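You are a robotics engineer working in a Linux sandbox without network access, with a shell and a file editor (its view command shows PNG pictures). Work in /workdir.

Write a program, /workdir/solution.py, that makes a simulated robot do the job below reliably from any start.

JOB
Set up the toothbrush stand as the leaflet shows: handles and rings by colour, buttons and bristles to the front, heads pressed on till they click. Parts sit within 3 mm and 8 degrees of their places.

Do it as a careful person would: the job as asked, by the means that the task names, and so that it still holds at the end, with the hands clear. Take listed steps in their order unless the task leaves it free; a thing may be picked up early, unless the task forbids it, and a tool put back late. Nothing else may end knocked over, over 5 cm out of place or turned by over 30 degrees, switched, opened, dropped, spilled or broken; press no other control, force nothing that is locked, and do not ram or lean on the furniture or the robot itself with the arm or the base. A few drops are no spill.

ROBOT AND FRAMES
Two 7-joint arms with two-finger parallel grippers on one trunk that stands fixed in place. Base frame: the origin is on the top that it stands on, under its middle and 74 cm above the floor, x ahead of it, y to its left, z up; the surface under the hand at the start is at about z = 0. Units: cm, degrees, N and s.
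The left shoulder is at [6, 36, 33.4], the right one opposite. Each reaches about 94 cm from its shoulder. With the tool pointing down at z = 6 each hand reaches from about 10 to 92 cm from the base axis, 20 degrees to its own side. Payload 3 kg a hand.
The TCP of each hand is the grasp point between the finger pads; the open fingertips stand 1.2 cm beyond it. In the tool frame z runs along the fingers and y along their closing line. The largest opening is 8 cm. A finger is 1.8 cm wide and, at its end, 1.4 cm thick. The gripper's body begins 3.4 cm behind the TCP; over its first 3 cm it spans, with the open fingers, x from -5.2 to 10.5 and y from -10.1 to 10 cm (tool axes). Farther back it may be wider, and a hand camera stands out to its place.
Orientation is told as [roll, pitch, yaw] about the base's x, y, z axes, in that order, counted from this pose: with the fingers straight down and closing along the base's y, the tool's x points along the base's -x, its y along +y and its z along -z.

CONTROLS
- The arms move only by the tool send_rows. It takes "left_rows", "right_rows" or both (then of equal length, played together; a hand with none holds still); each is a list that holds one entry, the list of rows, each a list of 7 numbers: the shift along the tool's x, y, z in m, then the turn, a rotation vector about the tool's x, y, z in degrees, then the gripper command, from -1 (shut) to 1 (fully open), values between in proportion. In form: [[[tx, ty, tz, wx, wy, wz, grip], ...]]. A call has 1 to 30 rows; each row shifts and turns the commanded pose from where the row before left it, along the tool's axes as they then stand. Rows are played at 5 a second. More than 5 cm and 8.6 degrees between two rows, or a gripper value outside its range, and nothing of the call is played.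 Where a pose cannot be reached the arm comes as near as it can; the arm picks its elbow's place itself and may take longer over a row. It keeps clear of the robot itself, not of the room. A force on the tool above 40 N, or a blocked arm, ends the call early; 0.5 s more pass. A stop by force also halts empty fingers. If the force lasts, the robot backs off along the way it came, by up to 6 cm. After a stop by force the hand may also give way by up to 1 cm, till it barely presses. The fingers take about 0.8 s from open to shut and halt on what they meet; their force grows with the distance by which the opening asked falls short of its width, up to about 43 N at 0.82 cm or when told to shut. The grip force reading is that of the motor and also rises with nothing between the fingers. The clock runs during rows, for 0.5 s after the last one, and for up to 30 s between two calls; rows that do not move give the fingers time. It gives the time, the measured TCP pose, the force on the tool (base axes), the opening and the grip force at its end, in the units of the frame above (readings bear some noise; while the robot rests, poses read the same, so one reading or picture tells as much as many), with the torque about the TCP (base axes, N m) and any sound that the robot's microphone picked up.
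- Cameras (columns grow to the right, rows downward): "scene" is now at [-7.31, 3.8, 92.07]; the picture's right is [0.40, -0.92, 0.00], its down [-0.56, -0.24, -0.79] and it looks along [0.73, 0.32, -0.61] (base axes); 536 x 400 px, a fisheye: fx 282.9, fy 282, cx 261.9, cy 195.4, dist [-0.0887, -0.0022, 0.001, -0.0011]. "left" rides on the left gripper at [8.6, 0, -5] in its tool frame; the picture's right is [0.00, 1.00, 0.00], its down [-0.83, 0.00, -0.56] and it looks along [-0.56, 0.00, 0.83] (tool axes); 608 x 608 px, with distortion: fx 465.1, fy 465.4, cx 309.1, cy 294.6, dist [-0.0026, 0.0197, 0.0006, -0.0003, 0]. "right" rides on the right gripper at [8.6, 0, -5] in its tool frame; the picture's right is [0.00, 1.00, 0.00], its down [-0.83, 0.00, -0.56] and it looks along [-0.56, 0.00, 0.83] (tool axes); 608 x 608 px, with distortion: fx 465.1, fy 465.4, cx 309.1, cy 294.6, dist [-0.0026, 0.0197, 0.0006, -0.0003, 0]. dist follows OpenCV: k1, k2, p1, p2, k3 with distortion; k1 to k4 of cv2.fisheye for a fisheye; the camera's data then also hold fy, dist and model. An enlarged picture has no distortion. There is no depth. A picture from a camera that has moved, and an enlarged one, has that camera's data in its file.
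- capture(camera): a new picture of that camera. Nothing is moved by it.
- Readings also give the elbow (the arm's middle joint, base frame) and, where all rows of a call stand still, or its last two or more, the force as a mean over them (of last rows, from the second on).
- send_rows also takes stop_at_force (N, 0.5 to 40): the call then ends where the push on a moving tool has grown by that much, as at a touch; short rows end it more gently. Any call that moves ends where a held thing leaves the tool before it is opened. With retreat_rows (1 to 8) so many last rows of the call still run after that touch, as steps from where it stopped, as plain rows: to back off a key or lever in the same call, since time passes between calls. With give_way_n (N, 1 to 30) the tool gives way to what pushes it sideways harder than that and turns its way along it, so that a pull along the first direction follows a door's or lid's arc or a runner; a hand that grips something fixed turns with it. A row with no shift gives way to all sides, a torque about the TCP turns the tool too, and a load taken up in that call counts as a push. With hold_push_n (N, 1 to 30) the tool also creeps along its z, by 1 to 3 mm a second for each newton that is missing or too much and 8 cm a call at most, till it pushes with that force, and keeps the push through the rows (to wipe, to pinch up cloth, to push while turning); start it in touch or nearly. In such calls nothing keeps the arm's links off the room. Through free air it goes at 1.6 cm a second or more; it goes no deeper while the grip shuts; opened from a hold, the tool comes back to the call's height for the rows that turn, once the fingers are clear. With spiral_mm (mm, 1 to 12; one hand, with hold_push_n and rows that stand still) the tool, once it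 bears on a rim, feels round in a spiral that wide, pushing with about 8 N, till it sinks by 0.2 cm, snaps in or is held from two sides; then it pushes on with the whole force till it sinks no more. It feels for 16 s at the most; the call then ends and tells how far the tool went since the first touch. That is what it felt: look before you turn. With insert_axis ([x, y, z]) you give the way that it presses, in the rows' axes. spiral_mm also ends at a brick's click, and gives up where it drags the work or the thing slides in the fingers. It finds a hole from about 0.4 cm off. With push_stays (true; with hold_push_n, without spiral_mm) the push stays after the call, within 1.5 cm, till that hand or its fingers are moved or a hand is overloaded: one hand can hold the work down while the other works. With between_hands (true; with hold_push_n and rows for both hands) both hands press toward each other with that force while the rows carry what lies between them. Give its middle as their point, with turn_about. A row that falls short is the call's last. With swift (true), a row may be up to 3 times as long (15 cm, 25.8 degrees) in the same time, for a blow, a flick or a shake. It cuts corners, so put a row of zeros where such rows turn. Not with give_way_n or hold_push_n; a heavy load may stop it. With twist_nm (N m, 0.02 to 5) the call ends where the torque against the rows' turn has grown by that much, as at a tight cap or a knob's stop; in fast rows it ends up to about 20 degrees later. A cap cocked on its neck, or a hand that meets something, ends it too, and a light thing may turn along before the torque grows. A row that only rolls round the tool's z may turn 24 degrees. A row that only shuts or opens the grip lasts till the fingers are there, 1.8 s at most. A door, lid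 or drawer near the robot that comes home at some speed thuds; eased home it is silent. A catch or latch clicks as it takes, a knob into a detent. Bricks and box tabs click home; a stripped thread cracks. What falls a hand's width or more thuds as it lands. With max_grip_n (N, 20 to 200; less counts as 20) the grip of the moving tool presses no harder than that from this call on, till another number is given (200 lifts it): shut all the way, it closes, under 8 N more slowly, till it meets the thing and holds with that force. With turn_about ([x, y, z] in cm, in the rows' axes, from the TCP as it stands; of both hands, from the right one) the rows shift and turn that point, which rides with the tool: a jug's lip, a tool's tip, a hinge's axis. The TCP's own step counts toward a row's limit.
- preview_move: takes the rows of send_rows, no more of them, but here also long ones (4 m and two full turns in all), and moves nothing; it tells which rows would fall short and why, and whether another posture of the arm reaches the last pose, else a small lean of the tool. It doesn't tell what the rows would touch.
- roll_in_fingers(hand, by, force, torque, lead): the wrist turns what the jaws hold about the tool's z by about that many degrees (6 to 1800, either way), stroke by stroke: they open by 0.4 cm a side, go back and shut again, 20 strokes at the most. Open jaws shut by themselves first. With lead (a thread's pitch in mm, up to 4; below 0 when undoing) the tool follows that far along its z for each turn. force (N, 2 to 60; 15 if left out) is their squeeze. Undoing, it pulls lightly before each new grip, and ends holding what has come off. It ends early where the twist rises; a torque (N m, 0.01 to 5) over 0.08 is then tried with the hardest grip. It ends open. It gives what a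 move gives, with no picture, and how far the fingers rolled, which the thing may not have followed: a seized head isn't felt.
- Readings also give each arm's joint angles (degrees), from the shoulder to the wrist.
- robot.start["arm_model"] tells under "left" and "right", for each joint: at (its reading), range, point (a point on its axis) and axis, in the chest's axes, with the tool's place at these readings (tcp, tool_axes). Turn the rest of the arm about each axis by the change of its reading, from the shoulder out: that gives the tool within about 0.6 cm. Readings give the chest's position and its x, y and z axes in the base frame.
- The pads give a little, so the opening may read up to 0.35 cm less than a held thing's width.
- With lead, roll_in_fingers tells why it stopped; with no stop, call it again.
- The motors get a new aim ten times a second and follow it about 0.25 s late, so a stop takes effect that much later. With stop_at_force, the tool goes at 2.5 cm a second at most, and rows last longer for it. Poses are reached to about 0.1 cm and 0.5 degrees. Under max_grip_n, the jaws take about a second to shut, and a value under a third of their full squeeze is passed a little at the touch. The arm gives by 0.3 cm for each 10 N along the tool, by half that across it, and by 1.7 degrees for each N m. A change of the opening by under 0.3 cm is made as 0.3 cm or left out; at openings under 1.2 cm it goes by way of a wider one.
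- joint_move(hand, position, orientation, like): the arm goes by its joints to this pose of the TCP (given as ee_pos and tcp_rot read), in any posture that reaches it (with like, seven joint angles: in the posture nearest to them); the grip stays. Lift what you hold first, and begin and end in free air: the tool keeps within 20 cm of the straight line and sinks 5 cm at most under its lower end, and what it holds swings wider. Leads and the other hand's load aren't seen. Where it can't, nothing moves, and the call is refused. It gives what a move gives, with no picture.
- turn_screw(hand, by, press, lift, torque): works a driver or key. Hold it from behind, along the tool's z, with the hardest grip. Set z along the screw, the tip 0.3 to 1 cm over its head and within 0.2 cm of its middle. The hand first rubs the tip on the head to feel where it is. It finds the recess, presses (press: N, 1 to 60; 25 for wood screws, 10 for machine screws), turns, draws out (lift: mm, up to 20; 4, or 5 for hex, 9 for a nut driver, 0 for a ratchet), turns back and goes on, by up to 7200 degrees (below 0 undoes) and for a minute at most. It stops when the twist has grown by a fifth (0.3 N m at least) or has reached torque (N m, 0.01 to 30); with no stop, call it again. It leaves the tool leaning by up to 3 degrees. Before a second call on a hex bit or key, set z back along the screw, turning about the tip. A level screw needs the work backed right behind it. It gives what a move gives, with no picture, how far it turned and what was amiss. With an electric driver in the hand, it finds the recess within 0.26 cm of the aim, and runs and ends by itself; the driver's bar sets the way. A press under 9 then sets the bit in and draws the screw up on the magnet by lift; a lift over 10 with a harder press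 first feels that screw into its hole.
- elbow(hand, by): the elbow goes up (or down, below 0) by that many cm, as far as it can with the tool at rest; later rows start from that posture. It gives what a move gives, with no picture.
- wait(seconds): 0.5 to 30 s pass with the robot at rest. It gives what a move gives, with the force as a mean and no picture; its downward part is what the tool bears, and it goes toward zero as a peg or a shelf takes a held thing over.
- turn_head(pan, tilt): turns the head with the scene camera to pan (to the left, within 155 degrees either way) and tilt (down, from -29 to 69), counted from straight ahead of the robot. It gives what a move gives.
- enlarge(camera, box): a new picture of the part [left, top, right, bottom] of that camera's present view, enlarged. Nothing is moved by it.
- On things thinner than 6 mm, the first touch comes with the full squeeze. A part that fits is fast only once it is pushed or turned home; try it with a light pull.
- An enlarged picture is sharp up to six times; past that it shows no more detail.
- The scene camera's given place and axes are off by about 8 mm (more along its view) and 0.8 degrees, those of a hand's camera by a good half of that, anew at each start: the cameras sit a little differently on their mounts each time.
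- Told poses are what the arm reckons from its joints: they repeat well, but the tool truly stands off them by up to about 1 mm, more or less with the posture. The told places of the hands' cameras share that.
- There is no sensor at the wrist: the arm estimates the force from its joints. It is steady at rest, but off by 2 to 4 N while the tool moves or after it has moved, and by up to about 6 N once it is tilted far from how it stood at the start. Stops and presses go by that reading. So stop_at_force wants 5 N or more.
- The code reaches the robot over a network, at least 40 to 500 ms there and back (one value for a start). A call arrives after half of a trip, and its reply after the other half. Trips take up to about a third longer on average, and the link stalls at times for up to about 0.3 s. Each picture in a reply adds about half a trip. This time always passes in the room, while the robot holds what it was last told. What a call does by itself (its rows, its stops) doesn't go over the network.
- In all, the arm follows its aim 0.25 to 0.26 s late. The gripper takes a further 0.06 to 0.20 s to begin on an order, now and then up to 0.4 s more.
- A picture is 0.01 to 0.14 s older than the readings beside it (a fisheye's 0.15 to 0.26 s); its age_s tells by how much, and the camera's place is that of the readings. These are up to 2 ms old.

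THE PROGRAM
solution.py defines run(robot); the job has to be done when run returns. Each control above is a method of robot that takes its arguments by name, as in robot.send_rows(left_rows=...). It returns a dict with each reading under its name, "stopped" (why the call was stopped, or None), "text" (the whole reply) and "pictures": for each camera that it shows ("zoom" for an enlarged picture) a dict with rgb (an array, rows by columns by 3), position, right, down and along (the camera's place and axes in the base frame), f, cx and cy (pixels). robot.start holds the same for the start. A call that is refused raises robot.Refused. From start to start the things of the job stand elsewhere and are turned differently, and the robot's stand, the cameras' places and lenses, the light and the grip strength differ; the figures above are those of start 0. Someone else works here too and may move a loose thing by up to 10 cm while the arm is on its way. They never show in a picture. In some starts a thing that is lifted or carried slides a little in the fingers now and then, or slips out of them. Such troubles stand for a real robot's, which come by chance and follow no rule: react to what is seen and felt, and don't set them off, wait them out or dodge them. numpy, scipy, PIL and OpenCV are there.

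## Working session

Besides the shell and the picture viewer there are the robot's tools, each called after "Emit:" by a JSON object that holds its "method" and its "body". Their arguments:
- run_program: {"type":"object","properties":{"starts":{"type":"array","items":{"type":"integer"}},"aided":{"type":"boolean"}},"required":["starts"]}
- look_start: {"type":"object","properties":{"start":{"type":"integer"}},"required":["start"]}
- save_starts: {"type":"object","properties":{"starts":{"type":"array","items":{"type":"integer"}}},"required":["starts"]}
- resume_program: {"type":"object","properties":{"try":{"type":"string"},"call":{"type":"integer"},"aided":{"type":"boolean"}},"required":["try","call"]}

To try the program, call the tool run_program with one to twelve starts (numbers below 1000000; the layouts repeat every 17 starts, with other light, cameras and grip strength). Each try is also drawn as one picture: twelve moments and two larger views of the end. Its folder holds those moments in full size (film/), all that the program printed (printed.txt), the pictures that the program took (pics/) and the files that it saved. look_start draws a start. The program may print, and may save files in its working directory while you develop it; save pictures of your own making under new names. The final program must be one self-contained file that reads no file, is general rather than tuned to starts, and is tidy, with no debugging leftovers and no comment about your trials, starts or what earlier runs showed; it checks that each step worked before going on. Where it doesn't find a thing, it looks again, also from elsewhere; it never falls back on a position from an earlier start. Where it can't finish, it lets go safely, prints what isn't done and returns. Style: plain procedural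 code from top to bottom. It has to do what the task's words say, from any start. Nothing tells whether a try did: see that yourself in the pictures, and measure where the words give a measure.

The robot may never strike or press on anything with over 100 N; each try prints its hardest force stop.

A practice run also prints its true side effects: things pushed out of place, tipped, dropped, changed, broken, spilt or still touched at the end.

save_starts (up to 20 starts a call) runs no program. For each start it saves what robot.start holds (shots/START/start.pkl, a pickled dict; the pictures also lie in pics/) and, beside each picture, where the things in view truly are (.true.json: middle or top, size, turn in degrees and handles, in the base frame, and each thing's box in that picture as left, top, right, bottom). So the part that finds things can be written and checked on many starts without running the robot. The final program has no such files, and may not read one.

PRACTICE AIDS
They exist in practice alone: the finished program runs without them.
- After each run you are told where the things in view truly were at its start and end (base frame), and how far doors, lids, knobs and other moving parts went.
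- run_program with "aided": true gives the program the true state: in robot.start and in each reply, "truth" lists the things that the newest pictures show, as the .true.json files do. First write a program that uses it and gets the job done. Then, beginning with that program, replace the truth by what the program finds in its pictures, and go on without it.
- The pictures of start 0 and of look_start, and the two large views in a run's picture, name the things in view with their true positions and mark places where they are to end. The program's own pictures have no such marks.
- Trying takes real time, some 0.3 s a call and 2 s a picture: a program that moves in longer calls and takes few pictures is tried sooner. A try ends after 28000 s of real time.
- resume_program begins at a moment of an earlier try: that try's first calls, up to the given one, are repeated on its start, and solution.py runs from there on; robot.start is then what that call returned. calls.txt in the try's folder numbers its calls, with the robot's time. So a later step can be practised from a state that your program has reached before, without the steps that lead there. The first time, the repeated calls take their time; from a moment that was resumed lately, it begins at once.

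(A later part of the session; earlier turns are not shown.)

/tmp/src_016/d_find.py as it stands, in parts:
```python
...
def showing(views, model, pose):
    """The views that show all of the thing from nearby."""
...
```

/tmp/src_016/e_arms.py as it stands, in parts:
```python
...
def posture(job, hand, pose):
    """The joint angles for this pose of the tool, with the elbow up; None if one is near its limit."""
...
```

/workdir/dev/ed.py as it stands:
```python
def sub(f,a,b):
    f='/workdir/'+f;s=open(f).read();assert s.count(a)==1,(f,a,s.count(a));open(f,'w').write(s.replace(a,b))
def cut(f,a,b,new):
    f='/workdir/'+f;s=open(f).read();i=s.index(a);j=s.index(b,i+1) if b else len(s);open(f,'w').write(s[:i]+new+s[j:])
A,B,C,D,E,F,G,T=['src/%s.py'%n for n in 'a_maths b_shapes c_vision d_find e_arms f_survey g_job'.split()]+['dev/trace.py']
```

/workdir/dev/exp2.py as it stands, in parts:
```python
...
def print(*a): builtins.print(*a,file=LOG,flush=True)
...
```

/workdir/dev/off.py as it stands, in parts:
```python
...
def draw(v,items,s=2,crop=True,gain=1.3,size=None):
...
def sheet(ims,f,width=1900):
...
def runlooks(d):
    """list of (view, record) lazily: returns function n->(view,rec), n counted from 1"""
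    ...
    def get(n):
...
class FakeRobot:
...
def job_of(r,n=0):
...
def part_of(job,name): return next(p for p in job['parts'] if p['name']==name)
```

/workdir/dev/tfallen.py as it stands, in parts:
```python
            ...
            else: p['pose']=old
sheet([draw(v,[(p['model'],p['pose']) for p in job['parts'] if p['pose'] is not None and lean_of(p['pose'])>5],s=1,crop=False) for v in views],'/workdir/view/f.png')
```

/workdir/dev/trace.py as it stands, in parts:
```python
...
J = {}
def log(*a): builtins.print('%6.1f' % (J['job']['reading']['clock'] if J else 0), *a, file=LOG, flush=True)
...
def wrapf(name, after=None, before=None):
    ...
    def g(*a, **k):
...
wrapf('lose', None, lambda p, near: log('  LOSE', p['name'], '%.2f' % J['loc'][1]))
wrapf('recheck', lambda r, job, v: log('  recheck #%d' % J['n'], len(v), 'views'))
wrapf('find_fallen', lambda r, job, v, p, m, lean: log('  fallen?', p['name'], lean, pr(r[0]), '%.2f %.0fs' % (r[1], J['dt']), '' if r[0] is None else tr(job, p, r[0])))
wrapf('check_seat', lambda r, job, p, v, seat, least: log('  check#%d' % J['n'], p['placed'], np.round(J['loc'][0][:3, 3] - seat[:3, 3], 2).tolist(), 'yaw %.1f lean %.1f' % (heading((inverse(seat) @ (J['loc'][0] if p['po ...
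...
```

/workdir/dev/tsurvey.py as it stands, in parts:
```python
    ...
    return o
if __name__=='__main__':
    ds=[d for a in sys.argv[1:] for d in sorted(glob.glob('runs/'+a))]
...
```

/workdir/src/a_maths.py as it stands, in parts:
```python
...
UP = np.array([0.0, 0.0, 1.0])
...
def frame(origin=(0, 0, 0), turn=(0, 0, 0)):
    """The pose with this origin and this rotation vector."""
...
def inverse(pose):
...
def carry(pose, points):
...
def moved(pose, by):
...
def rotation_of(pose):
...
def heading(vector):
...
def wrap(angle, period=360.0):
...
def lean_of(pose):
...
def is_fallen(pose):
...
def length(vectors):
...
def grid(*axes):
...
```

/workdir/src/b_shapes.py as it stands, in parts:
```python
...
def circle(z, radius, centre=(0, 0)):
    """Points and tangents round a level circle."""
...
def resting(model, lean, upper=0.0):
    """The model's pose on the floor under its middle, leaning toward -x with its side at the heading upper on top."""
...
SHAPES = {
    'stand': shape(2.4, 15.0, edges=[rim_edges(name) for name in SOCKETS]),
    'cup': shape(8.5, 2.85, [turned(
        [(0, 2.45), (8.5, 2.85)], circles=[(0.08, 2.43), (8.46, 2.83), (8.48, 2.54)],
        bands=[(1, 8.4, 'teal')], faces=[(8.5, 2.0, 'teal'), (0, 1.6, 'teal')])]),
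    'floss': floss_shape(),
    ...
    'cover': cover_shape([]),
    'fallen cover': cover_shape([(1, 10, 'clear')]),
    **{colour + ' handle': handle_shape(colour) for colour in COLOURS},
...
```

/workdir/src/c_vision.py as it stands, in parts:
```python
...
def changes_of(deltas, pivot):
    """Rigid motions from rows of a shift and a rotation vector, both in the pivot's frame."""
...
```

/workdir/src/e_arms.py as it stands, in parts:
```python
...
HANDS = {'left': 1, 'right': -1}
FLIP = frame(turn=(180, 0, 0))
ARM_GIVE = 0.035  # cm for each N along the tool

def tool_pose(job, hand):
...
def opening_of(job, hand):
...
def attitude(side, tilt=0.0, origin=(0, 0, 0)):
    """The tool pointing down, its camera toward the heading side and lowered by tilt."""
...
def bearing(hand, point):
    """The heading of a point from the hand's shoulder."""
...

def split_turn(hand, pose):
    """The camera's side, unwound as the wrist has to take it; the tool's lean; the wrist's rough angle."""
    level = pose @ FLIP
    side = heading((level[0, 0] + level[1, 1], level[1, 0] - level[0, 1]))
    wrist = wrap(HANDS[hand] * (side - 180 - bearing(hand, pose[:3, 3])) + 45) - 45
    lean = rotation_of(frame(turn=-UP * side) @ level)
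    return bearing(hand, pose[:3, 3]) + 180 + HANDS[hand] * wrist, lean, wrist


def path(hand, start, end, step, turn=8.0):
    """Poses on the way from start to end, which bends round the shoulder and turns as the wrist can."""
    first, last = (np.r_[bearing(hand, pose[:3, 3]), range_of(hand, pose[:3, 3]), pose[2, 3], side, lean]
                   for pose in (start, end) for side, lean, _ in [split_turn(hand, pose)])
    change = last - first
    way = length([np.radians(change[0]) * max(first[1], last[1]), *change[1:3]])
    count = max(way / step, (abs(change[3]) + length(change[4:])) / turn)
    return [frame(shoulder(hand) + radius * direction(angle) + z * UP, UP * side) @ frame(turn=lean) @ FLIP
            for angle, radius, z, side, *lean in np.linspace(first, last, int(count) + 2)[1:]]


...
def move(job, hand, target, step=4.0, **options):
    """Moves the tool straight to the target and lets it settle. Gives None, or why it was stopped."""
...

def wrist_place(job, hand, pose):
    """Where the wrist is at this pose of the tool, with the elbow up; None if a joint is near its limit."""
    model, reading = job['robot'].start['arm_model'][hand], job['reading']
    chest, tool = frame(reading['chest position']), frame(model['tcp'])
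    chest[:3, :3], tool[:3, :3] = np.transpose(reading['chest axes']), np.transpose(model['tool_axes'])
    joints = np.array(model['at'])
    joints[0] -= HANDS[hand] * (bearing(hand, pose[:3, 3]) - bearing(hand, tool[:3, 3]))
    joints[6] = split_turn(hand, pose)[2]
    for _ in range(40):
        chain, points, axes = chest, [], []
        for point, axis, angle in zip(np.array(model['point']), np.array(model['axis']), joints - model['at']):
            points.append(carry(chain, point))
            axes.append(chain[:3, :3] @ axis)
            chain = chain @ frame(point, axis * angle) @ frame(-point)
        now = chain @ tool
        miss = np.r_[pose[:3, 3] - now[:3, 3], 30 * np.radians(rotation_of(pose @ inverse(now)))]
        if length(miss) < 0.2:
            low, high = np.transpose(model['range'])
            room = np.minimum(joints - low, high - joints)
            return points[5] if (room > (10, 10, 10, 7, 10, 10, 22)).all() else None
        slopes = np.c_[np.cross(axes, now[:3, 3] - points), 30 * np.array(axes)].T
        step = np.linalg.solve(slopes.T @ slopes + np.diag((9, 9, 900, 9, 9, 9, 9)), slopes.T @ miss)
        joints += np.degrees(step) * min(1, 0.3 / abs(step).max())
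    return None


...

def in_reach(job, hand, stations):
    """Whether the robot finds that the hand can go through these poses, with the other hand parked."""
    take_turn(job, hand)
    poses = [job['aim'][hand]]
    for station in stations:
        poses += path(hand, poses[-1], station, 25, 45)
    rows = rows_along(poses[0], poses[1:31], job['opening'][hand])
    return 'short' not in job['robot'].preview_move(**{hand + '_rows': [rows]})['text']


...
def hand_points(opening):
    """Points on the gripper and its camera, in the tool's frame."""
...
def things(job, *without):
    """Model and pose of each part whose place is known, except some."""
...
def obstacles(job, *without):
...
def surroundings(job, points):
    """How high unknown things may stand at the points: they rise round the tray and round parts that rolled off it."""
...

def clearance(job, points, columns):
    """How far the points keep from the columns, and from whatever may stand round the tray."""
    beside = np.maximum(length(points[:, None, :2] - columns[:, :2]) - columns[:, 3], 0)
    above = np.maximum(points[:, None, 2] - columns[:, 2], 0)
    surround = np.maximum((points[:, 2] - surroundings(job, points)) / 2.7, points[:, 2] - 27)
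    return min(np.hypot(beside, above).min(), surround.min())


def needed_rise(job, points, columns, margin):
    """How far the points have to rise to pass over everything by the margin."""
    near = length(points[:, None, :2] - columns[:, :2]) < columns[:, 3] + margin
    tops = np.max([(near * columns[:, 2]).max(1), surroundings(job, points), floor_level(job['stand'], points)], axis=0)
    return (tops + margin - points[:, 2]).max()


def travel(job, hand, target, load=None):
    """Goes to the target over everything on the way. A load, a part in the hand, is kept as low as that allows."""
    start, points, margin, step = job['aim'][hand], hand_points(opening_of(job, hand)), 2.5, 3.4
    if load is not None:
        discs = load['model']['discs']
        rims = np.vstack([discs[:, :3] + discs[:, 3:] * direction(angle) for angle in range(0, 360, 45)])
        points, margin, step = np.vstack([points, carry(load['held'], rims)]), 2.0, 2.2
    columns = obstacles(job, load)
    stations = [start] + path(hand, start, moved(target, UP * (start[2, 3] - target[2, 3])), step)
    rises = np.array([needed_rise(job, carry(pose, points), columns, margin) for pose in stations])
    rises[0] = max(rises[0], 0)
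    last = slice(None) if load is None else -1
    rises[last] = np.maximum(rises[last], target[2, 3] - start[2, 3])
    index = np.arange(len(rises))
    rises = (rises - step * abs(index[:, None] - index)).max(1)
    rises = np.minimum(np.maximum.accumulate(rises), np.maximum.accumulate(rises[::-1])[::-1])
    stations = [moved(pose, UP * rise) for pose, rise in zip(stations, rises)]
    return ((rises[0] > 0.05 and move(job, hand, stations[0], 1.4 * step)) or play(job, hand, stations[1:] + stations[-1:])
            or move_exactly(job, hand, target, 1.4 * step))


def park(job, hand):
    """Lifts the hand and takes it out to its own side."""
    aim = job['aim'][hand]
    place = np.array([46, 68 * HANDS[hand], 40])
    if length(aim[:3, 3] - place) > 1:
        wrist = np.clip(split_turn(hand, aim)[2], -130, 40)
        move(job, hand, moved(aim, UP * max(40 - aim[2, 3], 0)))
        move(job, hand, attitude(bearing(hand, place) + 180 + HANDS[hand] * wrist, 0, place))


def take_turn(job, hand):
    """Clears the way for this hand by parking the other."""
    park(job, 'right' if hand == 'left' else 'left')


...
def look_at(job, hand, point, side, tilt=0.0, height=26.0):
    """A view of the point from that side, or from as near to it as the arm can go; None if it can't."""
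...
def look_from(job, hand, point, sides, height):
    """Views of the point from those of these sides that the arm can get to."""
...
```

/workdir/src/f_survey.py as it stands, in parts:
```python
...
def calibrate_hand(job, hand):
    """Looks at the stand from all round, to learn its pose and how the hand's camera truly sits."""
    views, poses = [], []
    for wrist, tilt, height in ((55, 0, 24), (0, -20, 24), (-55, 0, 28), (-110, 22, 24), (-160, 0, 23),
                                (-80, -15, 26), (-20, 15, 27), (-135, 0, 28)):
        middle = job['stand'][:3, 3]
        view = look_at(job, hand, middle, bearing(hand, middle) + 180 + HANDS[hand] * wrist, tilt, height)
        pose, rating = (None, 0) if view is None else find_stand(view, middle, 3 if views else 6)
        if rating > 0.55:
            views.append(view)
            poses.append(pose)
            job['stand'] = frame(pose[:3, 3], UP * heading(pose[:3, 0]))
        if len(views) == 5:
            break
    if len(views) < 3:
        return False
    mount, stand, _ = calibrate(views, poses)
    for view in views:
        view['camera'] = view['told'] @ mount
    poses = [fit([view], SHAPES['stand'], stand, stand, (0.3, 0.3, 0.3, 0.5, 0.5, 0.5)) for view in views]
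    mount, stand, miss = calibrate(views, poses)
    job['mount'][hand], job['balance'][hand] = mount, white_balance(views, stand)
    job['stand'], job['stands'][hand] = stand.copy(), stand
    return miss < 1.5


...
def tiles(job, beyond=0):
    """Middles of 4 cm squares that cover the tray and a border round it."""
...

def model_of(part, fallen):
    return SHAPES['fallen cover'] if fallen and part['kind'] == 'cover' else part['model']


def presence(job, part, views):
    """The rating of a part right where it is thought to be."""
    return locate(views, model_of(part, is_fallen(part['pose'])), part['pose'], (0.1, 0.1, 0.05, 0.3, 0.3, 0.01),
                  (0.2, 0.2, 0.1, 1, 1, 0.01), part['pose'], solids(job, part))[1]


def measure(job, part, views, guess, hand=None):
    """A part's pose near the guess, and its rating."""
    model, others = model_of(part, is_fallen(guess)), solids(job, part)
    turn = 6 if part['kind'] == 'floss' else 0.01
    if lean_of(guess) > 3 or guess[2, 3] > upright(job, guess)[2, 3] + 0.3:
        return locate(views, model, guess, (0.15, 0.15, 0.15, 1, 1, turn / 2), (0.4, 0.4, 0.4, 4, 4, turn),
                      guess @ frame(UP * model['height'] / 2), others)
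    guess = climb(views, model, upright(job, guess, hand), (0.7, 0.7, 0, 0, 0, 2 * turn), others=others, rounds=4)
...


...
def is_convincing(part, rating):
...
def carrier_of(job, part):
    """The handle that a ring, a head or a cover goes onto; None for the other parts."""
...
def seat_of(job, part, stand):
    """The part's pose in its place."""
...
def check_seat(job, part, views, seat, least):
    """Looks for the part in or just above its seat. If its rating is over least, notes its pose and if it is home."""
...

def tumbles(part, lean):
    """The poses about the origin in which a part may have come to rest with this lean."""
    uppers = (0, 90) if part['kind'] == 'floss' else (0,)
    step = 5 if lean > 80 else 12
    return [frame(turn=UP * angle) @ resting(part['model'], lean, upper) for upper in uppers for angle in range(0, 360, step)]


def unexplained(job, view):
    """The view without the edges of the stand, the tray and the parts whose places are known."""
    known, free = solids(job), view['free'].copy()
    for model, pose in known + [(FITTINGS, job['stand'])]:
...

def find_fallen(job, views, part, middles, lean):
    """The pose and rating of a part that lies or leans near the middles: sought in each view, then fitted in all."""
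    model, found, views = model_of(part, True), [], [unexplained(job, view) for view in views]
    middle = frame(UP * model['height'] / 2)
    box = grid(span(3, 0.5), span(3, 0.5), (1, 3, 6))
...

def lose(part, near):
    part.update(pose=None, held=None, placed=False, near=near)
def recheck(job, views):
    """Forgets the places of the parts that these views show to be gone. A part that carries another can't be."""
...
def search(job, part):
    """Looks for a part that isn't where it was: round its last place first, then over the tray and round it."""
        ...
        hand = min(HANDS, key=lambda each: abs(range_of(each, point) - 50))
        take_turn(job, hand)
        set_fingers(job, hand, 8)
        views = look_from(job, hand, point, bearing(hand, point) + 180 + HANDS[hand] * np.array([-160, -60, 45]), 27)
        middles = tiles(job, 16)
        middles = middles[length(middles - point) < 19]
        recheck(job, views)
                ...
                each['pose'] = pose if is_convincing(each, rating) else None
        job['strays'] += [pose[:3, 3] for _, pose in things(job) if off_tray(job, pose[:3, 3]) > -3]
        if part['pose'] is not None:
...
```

```bash
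cd /workdir; cat > /tmp/j.py <<'E'
import sys,re,glob
for d in [d for a in sys.argv[1:] for d in sorted(glob.glob('runs/'+a))]:
    cur='';o={}
    for l in open(d+'/log.txt'):
        if ' == ' in l: cur=l.split('== ')[1].strip().replace(' AGAIN','')
        m=re.search(r'mv (\w) (\[.*?\]) err.* w \S+ (\[.*?\])',l)
        if m:
            j=eval(m.group(3));k=(cur,m.group(1))
            if k not in o or abs(j[2])+abs(j[1])>abs(o[k][1][2])+abs(o[k][1][1]): o[k]=([round(x) for x in eval(m.group(2))],j)
    print(d)
    for k,(p,j) in o.items():
        if abs(j[2])>55 or abs(j[1])>50: print('   ',k,p,j)
E
python /tmp/j.py '017_start14' '018_start20[123]' '018_start200' '018_start21*'; grep -n "plan" runs/017_start14/log.txt | cut -c1-100 | sed -n 7,15p; cat runs/018_start201/printed.txt | tail -3; grep -n "stopped" runs/018_start201/log.txt | grep -v "as much as" | cut -c1-260
```

```text
runs/017_start14
    ('floss', 'r') [46, 14, 6] [8, 54, 49, 101, -53, 50, -144]
    ('red ring', 'r') [37, -20, 2] [-94, -27, 139, 154, 75, 18, -162]
    ('blue head', 'r') [44, 3, 19] [-15, 20, 57, 127, 12, 45, -104]
runs/018_start201
    ('green ring', 'l') [28, -29, 2] [59, 51, 14, 91, -17, 41, -144]
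runs/018_start202
    ('green ring', 'l') [28, -29, 2] [50, 53, 24, 90, -29, 43, -137]
    ('blue cover', 'l') [44, 3, 22] [-44, 15, 86, 135, -21, 46, -124]
runs/018_start203
    ('first cup', 'l') [53, 23, 8] [92, 59, -73, 132, 76, 57, 43]
    ('second cup', 'l') [61, 31, 8] [74, 66, -72, 120, 76, 62, 52]
    ('pump', 'l') [76, 17, 12] [158, -61, -126, 80, -52, 65, -140]
    ('pot', 'l') [56, -2, 6] [163, -63, -118, 105, -67, 58, -105]
    ('timer', 'l') [62, 4, 9] [156, -62, -116, 101, -64, 62, -116]
    ('red handle', 'l') [18, -12, 20] [164, -52, -91, 131, -56, 65, -83]
    ('green handle', 'l') [39, -1, 14] [157, -32, -111, 134, -45, 44, -116]
    ('blue handle', 'l') [13, -17, 20] [164, -66, -92, 133, -67, 55, -17]
    ('green ring', 'l') [28, -29, 5] [164, -92, -92, 100, -92, 89, -67]
    ('red head', 'l') [52, -9, 40] [164, -59, -93, 96, -60, 85, -74]
    ('red cover', 'l') [70, 24, 9] [145, -54, -126, 100, -54, 55, 116]
runs/018_start200
    ('green head', 'r') [62, -11, 4] [-40, 65, 55, 119, -33, 15, -62]
    ('blue head', 'r') [49, 3, 19] [-16, 29, 62, 118, -32, 53, -86]
runs/018_start211
    ('green head', 'r') [49, -13, 20] [-28, 4, 57, 138, -8, 40, -146]
runs/018_start214
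    ('green handle', 'r') [42, -8, 13] [-76, -15, 117, 146, 27, 30, -111]
    ('blue handle', 'r') [42, -23, 13] [-82, 16, 96, 158, -34, 28, -104]
    ('red ring', 'r') [60, -8, 2] [-16, 53, 44, 108, -54, 43, -120]
    ('green ring', 'r') [49, 7, 16] [-8, 39, 59, 113, -43, 53, -107]
    ('red head', 'r') [49, 1, 19] [-16, 25, 59, 120, -29, 51, -119]
68: 354.2   plan ('left', 'side', 30, 'tilt', 0, 'at', [0.0, 0.0, 11.85], ('turn', 0)) 2.9s
80: 388.7   plan ('left', 'side', 30, 'tilt', 0, 'at', [0.0, 0.0, 11.85], ('turn', 0)) 2.9s
92: 422.0   plan ('left', 'side', 30, 'tilt', 0, 'at', [0.0, 0.0, 11.85], ('turn', 0)) 2.4s
104: 463.4   plan ('right', 'side', 0, 'tilt', 0, 'at', [0.0, 0.0, 1.35], ('turn', 0)) 0.6s
114: 498.8   plan ('left', 'side', 0, 'tilt', 0, 'at', [0.0, 0.0, 1.35], ('turn', 0)) 0.7s
124: 534.1   plan ('left', 'side', 0, 'tilt', 0, 'at', [0.0, 0.0, 1.35], ('turn', 0)) 0.6s
135: 563.7   plan ('left', 'side', 15, 'tilt', 0, 'at', [0.0, 0.0, 3.9], ('turn', 0)) 2.4s
148: 602.1   plan ('left', 'side', 0, 'tilt', 0, 'at', [0.0, 0.0, 3.9], ('turn', 0)) 2.3s
164: 649.7   plan ('right', 'side', 0, 'tilt', 25, 'at', [0.0, 0.0, 3.9], ('turn', 0)) 2.3s
The stand is set up.
```

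View /workdir/runs/018_start203/film.png

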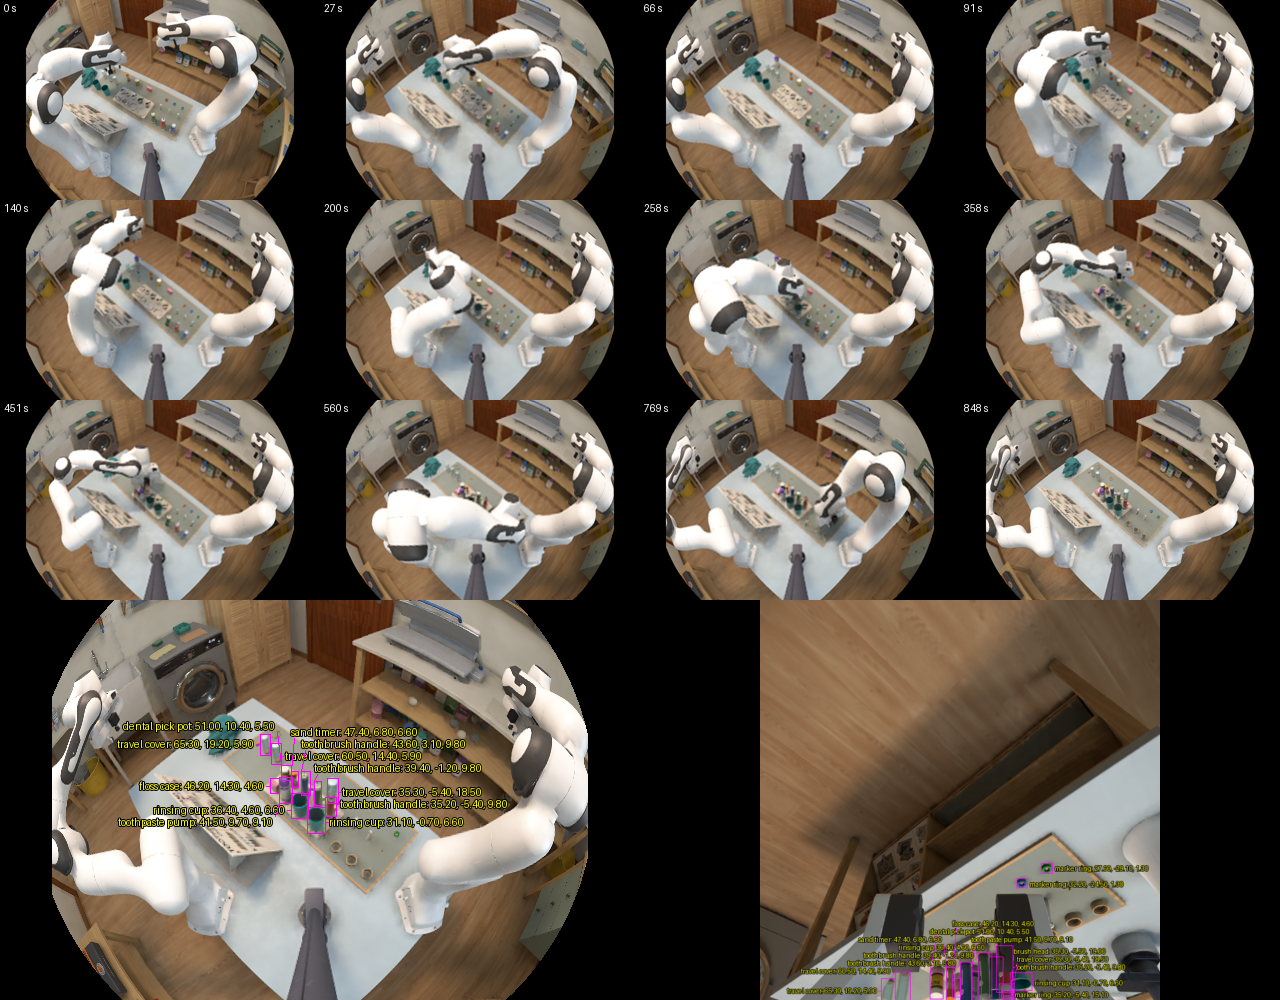

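```bash
cd /workdir; grep -E " mv l|==|J7| plan" runs/018_start203/log.txt | sed -E 's/err \[[^]]*\] F \[[^]]*\] w [0-9.]+//' | cut -c1-120 | head -34; grep -n -E "elbow|joint_move" -r dev/*.py | head; grep -n -i "force" runs/018_start201/calls.txt | grep -v stop_at | head -5; head -3 runs/018_start201/calls.txt | cut -c1-200
```

```text
 109.7 == first cup 
 109.7   plan ('left', 'side', -60, 'tilt', 0, 'at', [0.0, 0.0, 7.0], ('turn', 90)) 6.0s
 154.0     mv l [53.48, 22.88, 7.98]  [92, 59, -73, 132, 76, 57, 43] ['stop_at_force']  
 170.7     mv l [31.09, -0.73, 9.38]  [113, 19, -52, 146, 37, 27, -166] ['stop_at_force']  
 173.7 == second cup 
 173.7   plan ('left', 'side', -45, 'tilt', 0, 'at', [0.0, 0.0, 7.0], ('turn', 90)) 5.8s
 197.3     mv l [61.31, 30.67, 7.98]  [74, 66, -72, 120, 76, 62, 52] ['stop_at_force']  
 210.5 == second cup AGAIN
 231.6   plan ('left', 'side', -45, 'tilt', 0, 'at', [0.0, 0.0, 7.0], ('turn', 90)) 5.4s
 247.7     mv l [61.23, 30.5, 7.97]  [74, 64, -71, 120, 74, 61, 52] ['stop_at_force']  
 265.3     mv l [36.45, 4.56, 9.36]  [105, 19, -53, 147, 35, 26, -160] ['stop_at_force'] stopped in row 7 (left hand): t
 268.4 == floss 
 276.7   plan ('right', 'side', 0, 'tilt', 0, 'at', [0.0, 0.0, 3.8], ('turn', 0)) 0.9s
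 303.5 == pump 
 315.0   plan ('left', 'side', 45, 'tilt', 0, 'at', [0.0, 0.0, 10.9], ('turn', 0)) 2.6s
 329.1     mv l [75.53, 16.52, 11.84]  [158, -61, -126, 80, -52, 65, -140] ['stop_at_force']  
 344.3     mv l [41.58, 9.66, 13.14]  [134, -27, -103, 145, -47, 38, -111] ['stop_at_force']  
 347.5 == pot 
 347.5   plan ('left', 'side', 45, 'tilt', 0, 'at', [0.0, 0.0, 5.3], ('turn', 0)) 4.8s
 363.4     mv l [55.67, -1.86, 6.21]  [163, -63, -118, 105, -67, 58, -105] ['stop_at_force']  
 374.1     mv l [51.15, 10.44, 7.61]  [141, -54, -113, 127, -69, 53, -106] ['stop_at_force']  
 377.1 == timer 
 377.1   plan ('left', 'side', 45, 'tilt', 0, 'at', [0.0, 0.0, 8.1], ('turn', -165)) 4.6s
 390.6     mv l [62.08, 4.49, 9.03]  [156, -62, -116, 101, -64, 62, -116] ['stop_at_force']  
 408.5 == timer AGAIN
 428.5   plan ('left', 'side', 60, 'tilt', 15, 'at', [0.0, 0.0, 7.6], ('turn', 0)) 4.5s
 446.9     mv l [47.56, 6.83, 9.91]  [140, -63, -106, 124, -57, 64, -96] ['stop_at_force']  
 455.7     mv l [47.5, 6.82, 9.79]  [140, -64, -106, 124, -58, 64, -96] ['stop_at_force']  
 458.9 == red handle 
 458.9   plan ('left', 'side', 30, 'tilt', 0, 'at', [0.0, 0.0, 11.85], ('turn', 0)) 2.3s
 468.1     mv l [18.46, -12.01, 19.64]  [164, -52, -91, 131, -56, 65, -83] [] the arm fell short 
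 469.9 == red handle AGAIN
 469.9   plan ('left', 'side', 30, 'tilt', 0, 'at', [0.0, 0.0, 11.85], ('turn', 0)) 2.3s
 482.3     mv l [18.48, -12.12, 12.78]  [122, 17, -44, 138, 22, 32, -135] ['stop_at_force']  
1 1.5 s send_rows
2 5.3 s send_rows
3 6.7 s send_rows
```

```bash
cd /workdir; python - <<'E'
exec(open('/workdir/dev/off.py').read())
rb=FakeRobot(0);m=rb.start['arm_model']['right']
for k in m: print(k,np.round(m[k],2).tolist())
def fk(hand,joints):
    model=rb.start['arm_model'][hand];chain=frame(rb.start['chest position']);P=[];A=[]
    for point,axis,angle in zip(np.array(model['point']),np.array(model['axis']),np.array(joints)-model['at']):
        P.append(carry(chain,point));A.append(chain[:3,:3]@axis);chain=chain@frame(point,axis*angle)@frame(-point)
    return np.array(P),np.array(A),carry(chain,model['tcp'])
P,A,t=fk('right',[2.0,37.6,23.4,110.6,-24.2,36.4,109.5]);print(np.round(P[3:],1),np.round(A[4:],2),t)
tip=np.array([48.8,-9,22.4]);d=tip-P[5];print('tip rel wrist: along j6 %.1f along j5 %.1f rest %.1f'%(d@A[5],d@A[4],d@np.cross(A[4],A[5])))
E
grep -n -B12 -A1 "blocked" runs/018_start205/log.txt | grep -E "plan|blocked" | cut -c1-200
```

```text
at [10.15, -3.6, 5.6, 135.98, 0.44, 47.57, 15.41]
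range [[-164.0, 164.0], [-99.0, 99.0], [-164.0, 164.0], [6.0, 174.0], [-164.0, 164.0], [-33.0, 179.0], [-209.0, 119.0]]
point [[6.0, -36.0, 0.0], [6.0, -36.0, 0.0], [4.05, -36.35, 31.54], [11.97, -34.11, 32.06], [44.65, -25.03, 12.26], [44.65, -25.03, 12.26], [53.14, -22.69, 1.56]]
axis [[0.0, 0.0, 1.0], [-0.18, 0.98, 0.0], [-0.06, -0.01, 1.0], [-0.27, 0.96, -0.01], [0.71, 0.2, -0.67], [-0.27, 0.96, -0.0], [0.0, -0.0, -1.0]]
206- 665.6   plan ('right', 'side', 0, 'tilt', 0, 'at', [0.0, 0.0, 3.9], ('turn', 0)) 2.2s
211- 673.1   plan ('right', 'side', 0, 'tilt', 0, 'at', [0.0, 0.0, 3.9], ('turn', 0)) 2.2s
214: 684.0     mv r [61.97, 2.15, 4.71] err [0.01, 0.05, 1.7] F [-2.4, -2.0, -0.3] w 3.19 [-7, 60, 51, 92, -54, 56, -130] ['stop_at_force'] stopped in row 9 (right hand): the arm was blocked (forearm Traceback (most recent call last):
  File "<stdin>", line 3, in <module>
    return _wrapfunc(a, 'round', decimals=decimals, out=out)
    return _wrapit(obj, method, *args, **kwds)
    result = getattr(arr, method)(*args, **kwds)
numpy._core._exceptions._UFuncOutputCastingError: Cannot cast ufunc 'multiply' output from dtype('float64') to dtype('bool') with casting rule 'same_kind'
```

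```bash
cd /workdir; cat >> dev/off.py <<'E'
def fk(rb,hand,joints):
    model=rb.start['arm_model'][hand];chain=frame(rb.start['chest position']);P=[];A=[]
    for point,axis,angle in zip(np.array(model['point']),np.array(model['axis']),np.array(joints)-model['at']):
        P.append(carry(chain,point));A.append(chain[:3,:3]@axis);chain=chain@frame(point,axis*angle)@frame(-point)
    return np.array(P),np.array(A),carry(chain,model['tcp'])
E
python - <<'E'
exec(open('/workdir/dev/off.py').read())
rb=FakeRobot(0)
for j,tips in (([2.0,37.6,23.4,110.6,-24.2,36.4,109.5],[(48.8,-9,22.4),(48.7,-3,17.3)]),([-7,60,51,92,-54,56,-130],[(48.8,-3,22.4),(48.7,3,17.3),(48.7,-9,17.3)])):
  P,A,t=fk(rb,'right',j);print(np.round(P[3:],1).tolist(),np.round(A[4:],2).tolist(),t)
  for tip in tips:
    d=tip-P[5];print('tip rel wrist: along j6 %.1f along j5 %.1f rest %.1f'%(d@A[5],d@A[4],d@np.cross(A[4],A[5])),'dist %.1f'%length(d))
E
```

```text
[[31.2, -31.8, 53.8], [55.3, -15.6, 27.5], [55.3, -15.6, 27.5], [62.0, -9.8, 16.8]] [[0.45, 0.39, -0.8], [-0.65, 0.76, -0.0], [0.0, 0.0, -1.0]] [62.07631764 -9.81042348  6.78827829]
tip rel wrist: along j6 9.2 along j5 3.7 rest -3.5 dist 10.5
tip rel wrist: along j6 13.9 along j5 10.0 rest -3.5 dist 17.5
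[[36.5, -33.3, 44.7], [58.2, -5.7, 27.1], [58.2, -5.7, 27.1], [62.2, 2.1, 16.3]] [[0.38, 0.74, -0.56], [-0.89, 0.46, 0.01], [-0.01, -0.0, -1.0]] [62.09499346  2.13199731  6.33042859]
tip rel wrist: along j6 9.6 along j5 1.1 rest -5.0 dist 10.8
tip rel wrist: along j6 12.4 along j5 8.3 rest -6.3 dist 16.2
tip rel wrist: along j6 6.9 along j5 -0.5 rest -12.2 dist 14.0
```

```bash
cd /workdir; cat > /tmp/e.py <<'E'
exec(open('/workdir/dev/ed.py').read())
# ---------------- arms
cut(E,"def split_turn(","def path(",'''def wrist_angle(hand, pose):
    """The last joint's rough angle at this pose of the tool."""
    side = heading((pose[0, 0] - pose[1, 1], pose[1, 0] + pose[0, 1]))
    return wrap(HANDS[hand] * (side - 180 - bearing(hand, pose[:3, 3])) - WRIST_MIDDLE) + WRIST_MIDDLE


def side_at(hand, point, wrist):
    """The side on which the camera is when the hand is over the point with this wrist angle."""
    return bearing(hand, point) + 180 + HANDS[hand] * wrist


def split_turn(hand, pose):
    """The camera's side, unwound as the wrist has to take it, and the tool's lean."""
    side = side_at(hand, pose[:3, 3], wrist_angle(hand, pose))
    return side, rotation_of(frame(turn=-UP * side) @ pose @ FLIP)


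''')
sub(E,"for side, lean, _ in [split_turn","for side, lean in [split_turn")
sub(E,"ARM_GIVE =","WRIST_MIDDLE = -45\nARM_GIVE =")
cut(E,"def wrist_place(","def in_reach(",'''def posture(job, hand, pose):
    """The joints' angles, places and axes at this pose of the tool, with the elbow up; None near a joint's limit."""
    model, reading = job['robot'].start['arm_model'][hand], job['reading']
    chest, tool = frame(reading['chest position']), frame(model['tcp'])
    chest[:3, :3], tool[:3, :3] = np.transpose(reading['chest axes']), np.transpose(model['tool_axes'])
    joints = np.array(model['at'])
    joints[0] -= HANDS[hand] * (bearing(hand, pose[:3, 3]) - bearing(hand, tool[:3, 3]))
    joints[6] = wrist_angle(hand, pose)
    for _ in range(40):
        chain, points, axes = chest, [], []
        for point, axis, angle in zip(np.array(model['point']), np.array(model['axis']), joints - model['at']):
            points.append(carry(chain, point))
            axes.append(chain[:3, :3] @ axis)
            chain = chain @ frame(point, axis * angle) @ frame(-point)
        now = chain @ tool
        miss = np.r_[pose[:3, 3] - now[:3, 3], 30 * np.radians(rotation_of(pose @ inverse(now)))]
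        if length(miss) < 0.2:
            low, high = np.transpose(model['range'])
            room = np.minimum(joints - low, high - joints)
            return (joints, points, axes) if (room > (10, 10, 10, 7, 10, 10, 22)).all() else None
        slopes = np.c_[np.cross(axes, now[:3, 3] - points), 30 * np.array(axes)].T
        step = np.linalg.solve(slopes.T @ slopes + np.diag((9, 9, 900, 9, 9, 9, 9)), slopes.T @ miss)
        joints += np.degrees(step) * min(1, 0.3 / abs(step).max())
    return None


def is_easy(job, hand, stations):
    """Whether the arm can take these poses well within its joints' limits, with its wrist and forearm clear of things.

    The forearm bulges to one side at the wrist, and swings about the tool when the arm moves its elbow.
    """
    columns = obstacles(job)
    for pose in stations:
        arm = posture(job, hand, pose) if abs(wrist_angle(hand, pose) - WRIST_MIDDLE) < 143 else None
        if arm is None:
            return False
        wrist, axes = arm[1][5], arm[2][4:6]
        forearm = wrist + grid((0, -8, -16), (0, 4, 8)) @ axes
        swings = changes_of(np.outer((-30, 0, 30), (0, 0, 0, 0, 0, 1)), pose)
        if min(distance_to(columns, carry(swing, forearm)) for swing in swings) < 6:
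            return False
        if lean_of(pose @ FLIP) > 37 and needed_rise(job, wrist[None], columns, 8) > 0:
            return False
    return True


def straighten(job, hand):
    """Brings the elbow back up if it has wandered round the shoulder, from where the joints soon meet their limits."""
    if abs(job['reading'][hand + '_joint angles'][2]) < 50:
        return
    lift(job, hand)
    place = job['aim'][hand][:3, 3]
    pose = attitude(side_at(hand, place, WRIST_MIDDLE), 0, place)
    arm = posture(job, hand, pose)
    if arm is not None and not move(job, hand, pose):
        try:
            job['reading'] = job['robot'].joint_move(hand=hand, position=job['reading'][hand + '_ee_pos'],
                                                     orientation=job['reading'][hand + '_tcp_rot'], like=arm[0].tolist())
        except job['robot'].Refused:
            job['reading'] = job['robot'].elbow(hand=hand, by=20)
        job['aim'][hand] = tool_pose(job, hand)


''')
sub(E,"""    take_turn(job, hand)
    poses = [job['aim'][hand]]
""","""    take_turn(job, hand)
    if job['opening'][hand] > 0:
        straighten(job, hand)
    poses = [job['aim'][hand]]
""")
cut(E,"def clearance(","def needed_rise(",'''def distance_to(columns, points):
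    beside = np.maximum(length(points[:, None, :2] - columns[:, :2]) - columns[:, 3], 0)
    return np.hypot(beside, np.maximum(points[:, None, 2] - columns[:, 2], 0)).min()


def clearance(job, points, columns):
    """How far the points keep from the columns, and from whatever may stand round the tray."""
    surround = np.maximum((points[:, 2] - surroundings(job, points)) / 2.7, points[:, 2] - 27)
    return min(distance_to(columns, points), surround.min())


''')
sub(E,"""    start, points, margin, step = job['aim'][hand], hand_points(opening_of(job, hand)), 2.5, 3.4
""","""    start, margin, step = job['aim'][hand], 2.5, 3.4
    points = np.vstack([hand_points(opening_of(job, hand)), circle(-17, 10)[:, :3], circle(-17, 15)[:, :3]])
""")
cut(E,"def park(","def take_turn(",'''def lift(job, hand):
    """Lifts the hand above everything."""
    aim = job['aim'][hand]
    if aim[2, 3] < 39:
        move(job, hand, moved(aim, UP * (40 - aim[2, 3])))


def park(job, hand):
    """Lifts the hand and takes it out to its own side."""
    place = np.array([46, 68 * HANDS[hand], 40])
    if length(job['aim'][hand][:3, 3] - place) > 3:
        lift(job, hand)
        wrist = np.clip(wrist_angle(hand, job['aim'][hand]), WRIST_MIDDLE - 60, WRIST_MIDDLE + 60)
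        move(job, hand, attitude(side_at(hand, place, wrist), 0, place))


''')
sub(F,"look_at(job, hand, middle, bearing(hand, middle) + 180 + HANDS[hand] * wrist, tilt, height)","look_at(job, hand, middle, side_at(hand, middle, wrist), tilt, height)")
# ---------------- search
cut(F,"def tumbles(","def unexplained(",'''def tumbles(part, lean):
    """The poses about the origin in which a part may have come to rest with this lean."""
    uppers = (0, 90) if part['kind'] == 'floss' else (0,)
    angles = range(0, 360, 5 if lean == 90 else 12) if lean % 180 or part['kind'] == 'floss' else (0,)
    return [frame(turn=UP * angle) @ resting(part['model'], lean, upper) for upper in uppers for angle in angles]


''')
sub(F,"""    \"\"\"The pose and rating of a part that lies or leans near the middles: sought in each view, then fitted in all.\"\"\"
    model, found, views = model_of(part, True), [], [unexplained(job, view) for view in views]
""","""    \"\"\"The pose and rating of a part with about this lean near the middles: sought in each view, then fitted in all.\"\"\"
    model, found = model_of(part, 35 < lean < 145), []
""")
sub(F,"def find_fallen(","def find_leaning(")
sub(F,"def lose(part, near):",'''def find_anyhow(job, views, part, middles):
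    """Looks for a part near the middles, however it stands or lies, and notes its pose if it finds it."""
    views, pose, rating = [unexplained(job, view) for view in views], None, 0
    for lean in (0, 90, 180, 60, 25):
        if rating < 0.55:
            pose, rating = max((pose, rating), find_leaning(job, views, part, middles, lean), key=lambda each: each[1])
    if is_convincing(part, rating):
        part['pose'] = pose


def lose(part, near):''')
cut(F,"        views = look_from(job, hand, point, bearing","        job['strays'] +=",'''        views = look_from(job, hand, point, side_at(hand, point, np.array([-140, -45, 45])), 27)
        recheck(job, views)
        handle = carrier_of(job, part)
        if handle is None or handle['placed']:
            seat = seat_of(job, part, job['stands'][hand])
            check_seat(job, part, showing(views, part['model'], seat), seat, 0.4)
        middles = tiles(job, 16)
        for each in job['parts']:
            if each['pose'] is None and (each is part or each['near'] is not None):
                find_anyhow(job, views, each, middles[length(middles - point) < 19])
''')
sub(F,"model_of(part, is_fallen(part['pose']))","model_of(part, lean_of(part['pose']))")
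sub(F,"model_of(part, is_fallen(guess))","model_of(part, lean_of(guess))")
sub(F,"model_of(part, 35 < lean < 145)","model_of(part, lean)")
sub(F,"""def model_of(part, fallen):
    return SHAPES['fallen cover'] if fallen and part['kind'] == 'cover' else part['model']""","""def model_of(part, lean):
    return SHAPES['lying cover'] if part['kind'] == 'cover' and 35 < lean < 145 else part['model']""")
sub(B,"'fallen cover'","'lying cover'")
sub(T,"wrapf('find_fallen',","wrapf('find_leaning',")
sub(T,"wrapf('recheck',","wrapf('straighten', lambda r, job, hand: abs(J['j'][2]) >= 50 and log('  STRAIGHTEN', hand, np.round(J['j']).tolist(), '->', np.round(job['reading'][hand + '_joint angles']).tolist()), lambda job, hand: J.update(j=job['reading'][hand + '_joint angles']))\nwrapf('recheck',")
E
python /tmp/e.py; cat > dev/tsearch.py <<'E'
exec(open('/workdir/dev/off.py').read())
import re,multiprocessing as mp
cv2.setNumThreads(1)
# tsearch.py dir:look:part ...  offline search on the recorded views that end at that look
def one(arg):
    global find_leaning
    d,n,name=arg.split(':');d=glob.glob('/workdir/runs/'+d)[0];n=int(n);g=runlooks(d);name=name.replace('_',' ')
    VR=[g(i) for i in range(n-2,n+1)];views=[v for v,r in VR];job=job_of(VR[-1][1]);p=part_of(job,name);p['pose']=None
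    T=[x for v,r in VR for x in (r['truth']['things'] if isinstance(r['truth'],dict) else r['truth']) if p['kind'] in x['name'] and 'centre' in x]
    point=np.mean([v['camera'][:3,3]+v['camera'][:3,2]*(v['camera'][2,3]-2)/-v['camera'][2,2] for v in views],0)
    middles=tiles(job,16);middles=middles[length(middles-point)<20]
    o=arg;f0=find_leaning;R=[]
    def find_leaning(job,views,part,middles,lean):
        t=time.process_time();P,r=f0(job,views,part,middles,lean);R.append((lean,P,r,time.process_time()-t));return P,r
    recheck(job,views);find_anyhow(job,views,p,middles);find_leaning=f0
    for lean,P,r,t in R:
        if P is None: continue
        c=carry(P,UP*p['model']['height']/2);x=min(T,key=lambda x:length(c-x['centre'])) if T else None
        o+='\n   %3d %.2f %s l%.0f %.0fs'%(lean,r,np.round(c,1).tolist(),lean_of(P),t)+(' T%s l%s'%(x['centre'],x.get('tilt')) if x and length(c-x['centre'])<1 else ' (no truth)')+(' *' if P is p['pose'] else '')
    ims=[draw(v,[(p['model'],p['pose'])] if p['pose'] is not None else [],s=.7,crop=False) for v in views]
    return o,ims
if __name__=='__main__':
    I=[]
    with mp.Pool(2) as P:
        for o,ims in P.imap(one,sys.argv[1:]): print(o,flush=True);I+=ims
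    sheet(I,'/workdir/view/f.png',1300)
E
for s in 205 207 208 211 214; do echo "# $s"; grep -E "recheck|SEARCH" runs/018_start$s/log.txt | cut -c1-90 | paste - - | cut -c1-150; done
```

```text
# 205
 399.5   recheck #51 3 views	 399.5   SEARCH green handle [41.59, -18.45, 0.84] y0.2 l0.1 2s
 586.4   recheck #76 3 views	 586.4   SEARCH red head [43.18, -6.39, 2.3] y-9.1 l0.0 3s
 711.9   recheck #89 3 views	 711.9   SEARCH blue head [61.82, 2.11, 0.93] y13.2 l0.1 2s
# 207
 438.8   recheck #49 3 views	 438.8   SEARCH green handle [40.71, -13.61, 2.67] y162.8 l97.1 60s
 633.3   recheck #69 3 views	 633.3   SEARCH blue head [51.57, -18.02, 0.94] y-2.4 l0.1 1s
 776.0   recheck #82 3 views	 776.0   SEARCH blue cover [48.33, -15.89, 0.95] y0.1 l0.1 4s
 820.6   recheck #86 3 views	 820.6   SEARCH blue cover [46.08, 1.79, 2.31] y0.1 l0.0 3s
# 208
 204.8   recheck #25 3 views	 204.8   SEARCH second cup [43.88, 29.6, 0.98] y-0.0 l0.1 3s
 736.6   recheck #90 3 views	 736.6   SEARCH green cover [54.07, 26.92, 2.23] y-71.3 l84.7 106s
 794.1   recheck #94 3 views	 842.0   recheck #97 3 views
 890.5   recheck #100 3 views	 945.8   recheck #103 3 views
 945.8   SEARCH green cover [45.09, 4.77, 2.26] y-0.0 l0.2 302s	1008.9   recheck #109 3 views
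1008.9   SEARCH blue cover [48.78, 2.99, 13.42] y-0.0 l0.1 4s	
# 211
 199.7   recheck #25 3 views	 199.7   SEARCH second cup [41.56, 25.01, 0.92] y0.0 l0.1 2s
 364.1   recheck #42 3 views	 364.1   SEARCH pot [60.61, -1.94, 0.89] y0.0 l0.2 2s
 483.0   recheck #55 3 views	 483.0   SEARCH red handle [41.55, -35.46, 0.9] y1.2 l0.1 3s
 766.0   recheck #92 3 views	 766.0   SEARCH blue head [51.83, -20.21, 2.3] y4.0 l0.1 3s
# 214
 212.8   recheck #25 3 views	 212.8   SEARCH second cup [46.02, 30.7, 0.99] y-0.0 l0.0 3s
 429.8   recheck #53 3 views	 429.8   SEARCH red handle [41.59, -15.5, 0.85] y-0.9 l0.1 3s
 503.3   recheck #62 3 views	 503.3   SEARCH green handle [41.64, -8.47, 0.85] y-18.3 l0.1 3s
 676.2   recheck #83 3 views	 676.2   SEARCH blue ring [52.54, 7.06, 2.37] y-0.0 l0.0 3s
 781.0   recheck #92 3 views	 781.0   SEARCH green head [43.62, 18.67, 2.3] y0.3 l2.1 3s
```

```bash
cd /workdir; python dev/tsearch.py 018_start205:76:red_head 018_start207:82:blue_cover 018_start208:94:green_cover 018_start211:92:blue_head 018_start214:92:green_head 018_start209:$(grep -B8 "SEARCH pump" runs/018_start209/log.txt | grep -o "recheck #[0-9]*" | tail -1 | cut -d# -f2):pump; grep -A14 "SEARCH green cover .54" runs/018_start208/log.txt | cut -c1-200
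```

```text
018_start205:76:red_head
     0 0.27 [51.4, -8.7, 5.7] l10 21s (no truth)
    90 0.41 [53.1, -17.0, 1.8] l85 40s T[52.9, -17.2, 1.6] l91
   180 0.18 [44.5, -5.9, 5.4] l162 19s (no truth)
    60 0.41 [53.1, -17.1, 1.9] l83 28s T[52.9, -17.2, 1.6] l91 *
    25 0.28 [28.7, -2.7, 3.8] l146 28s (no truth)
018_start207:82:blue_cover
     0 0.15 [59.9, -15.7, 6.1] l4 15s (no truth)
    90 0.41 [56.5, 4.0, 3.1] l101 48s T[56.5, 3.9, 3.1] l100 *
   180 0.14 [60.2, 2.3, 6.3] l173 14s (no truth)
    60 0.40 [56.5, 4.0, 3.1] l102 28s T[56.5, 3.9, 3.1] l100
    25 0.19 [67.8, 2.7, 5.2] l27 25s (no truth)
018_start208:94:green_cover
     0 0.16 [61.9, 34.8, 5.5] l158 14s (no truth)
    90 0.50 [57.4, 30.6, 2.8] l85 42s T[57.5, 30.8, 2.7] l86 *
   180 0.18 [62.2, 34.2, 5.6] l17 12s (no truth)
    60 0.50 [57.4, 30.6, 2.8] l85 28s T[57.5, 30.8, 2.7] l86
    25 0.19 [49.0, 43.5, 5.0] l31 22s (no truth)
018_start211:92:blue_head
     0 0.40 [51.8, -20.4, 5.7] l3 20s (no truth)
    90 0.42 [71.7, -20.6, 0.6] l83 37s (no truth) *
   180 0.28 [51.1, -12.6, 5.4] l13 21s (no truth)
    60 0.29 [70.2, -13.8, 4.4] l127 27s (no truth)
    25 0.24 [51.4, -11.9, 5.3] l21 28s (no truth)
018_start214:92:green_head
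     0 0.24 [51.9, 12.7, 5.8] l4 20s (no truth)
    90 0.53 [55.8, -1.1, 2.4] l103 39s (no truth) *
   180 0.16 [51.9, 13.0, 5.8] l0 21s (no truth)
    60 0.52 [55.8, -1.0, 2.4] l105 28s (no truth)
    25 0.22 [30.3, -0.5, 4.1] l33 26s (no truth)
018_start209:48:pump
     0 0.03 [45.2, 18.1, 7.6] l175 3s (no truth)
    90 0.68 [45.2, 20.1, 3.6] l100 23s T[45.2, 20.2, 3.6] l100 *
 736.6   SEARCH green cover [54.07, 26.92, 2.23] y-71.3 l84.7 106s
 736.6   plan ('left', 'side', -9, 'tilt', 45, 'at', [0.0, 0.0, 8.0], ('spot', '[42.08, 26.01, 0.9] y23.8 l0.0')) 1.8s
 771.8   look#91 [54.07, 27.0, 2.25] y-67.3 l85.5 0.33 | T [0.1, 0.1, 0.1] y122.0 l86
 771.8   LOSE green cover 0.33
 771.8   pick False w 4.89
 771.8 == green cover AGAIN
 794.1   recheck #94 3 views
 794.1   check#94 False [0.0, 0.0, 0.0] yaw 0.0 lean 0.1 0.00 | T [0.0, -6.1, 0.1] y60.0 l0 <<<
 794.1   fallen? green cover 90 [52.58, 28.89, 4.65] y40.7 l99.6 0.25 44s  | T [0.8, -0.8, -1.1] y122.0 l86 <<<
 794.1   fallen? green cover 60 [31.79, 18.02, 0.79] y-113.1 l59.8 0.19 28s  | T [18.2, 1.5, 2.6] y90.0 l0 <<<
 794.1   fallen? green cover 25 [60.11, 35.97, 1.74] y131.6 l25.1 0.17 29s  | T [-4.3, -3.8, -3.6] y122.0 l86 <<<
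 842.0   recheck #97 3 views
 842.0   check#97 False [0.0, 0.0, 0.0] yaw 0.0 lean 0.1 0.00 | T [0.0, -6.1, 0.1] y60.0 l0 <<<
 842.0   fallen? green cover 90 [52.52, 28.95, 4.26] y24.1 l97.3 0.26 39s  | T [0.8, -0.8, -0.9] y122.0 l86 <<<
 842.0   fallen? green cover 60 [53.09, 28.98, 6.25] y11.4 l110.2 0.26 25s  | T [0.5, -0.8, -1.8] y122.0 l86 <<<
```

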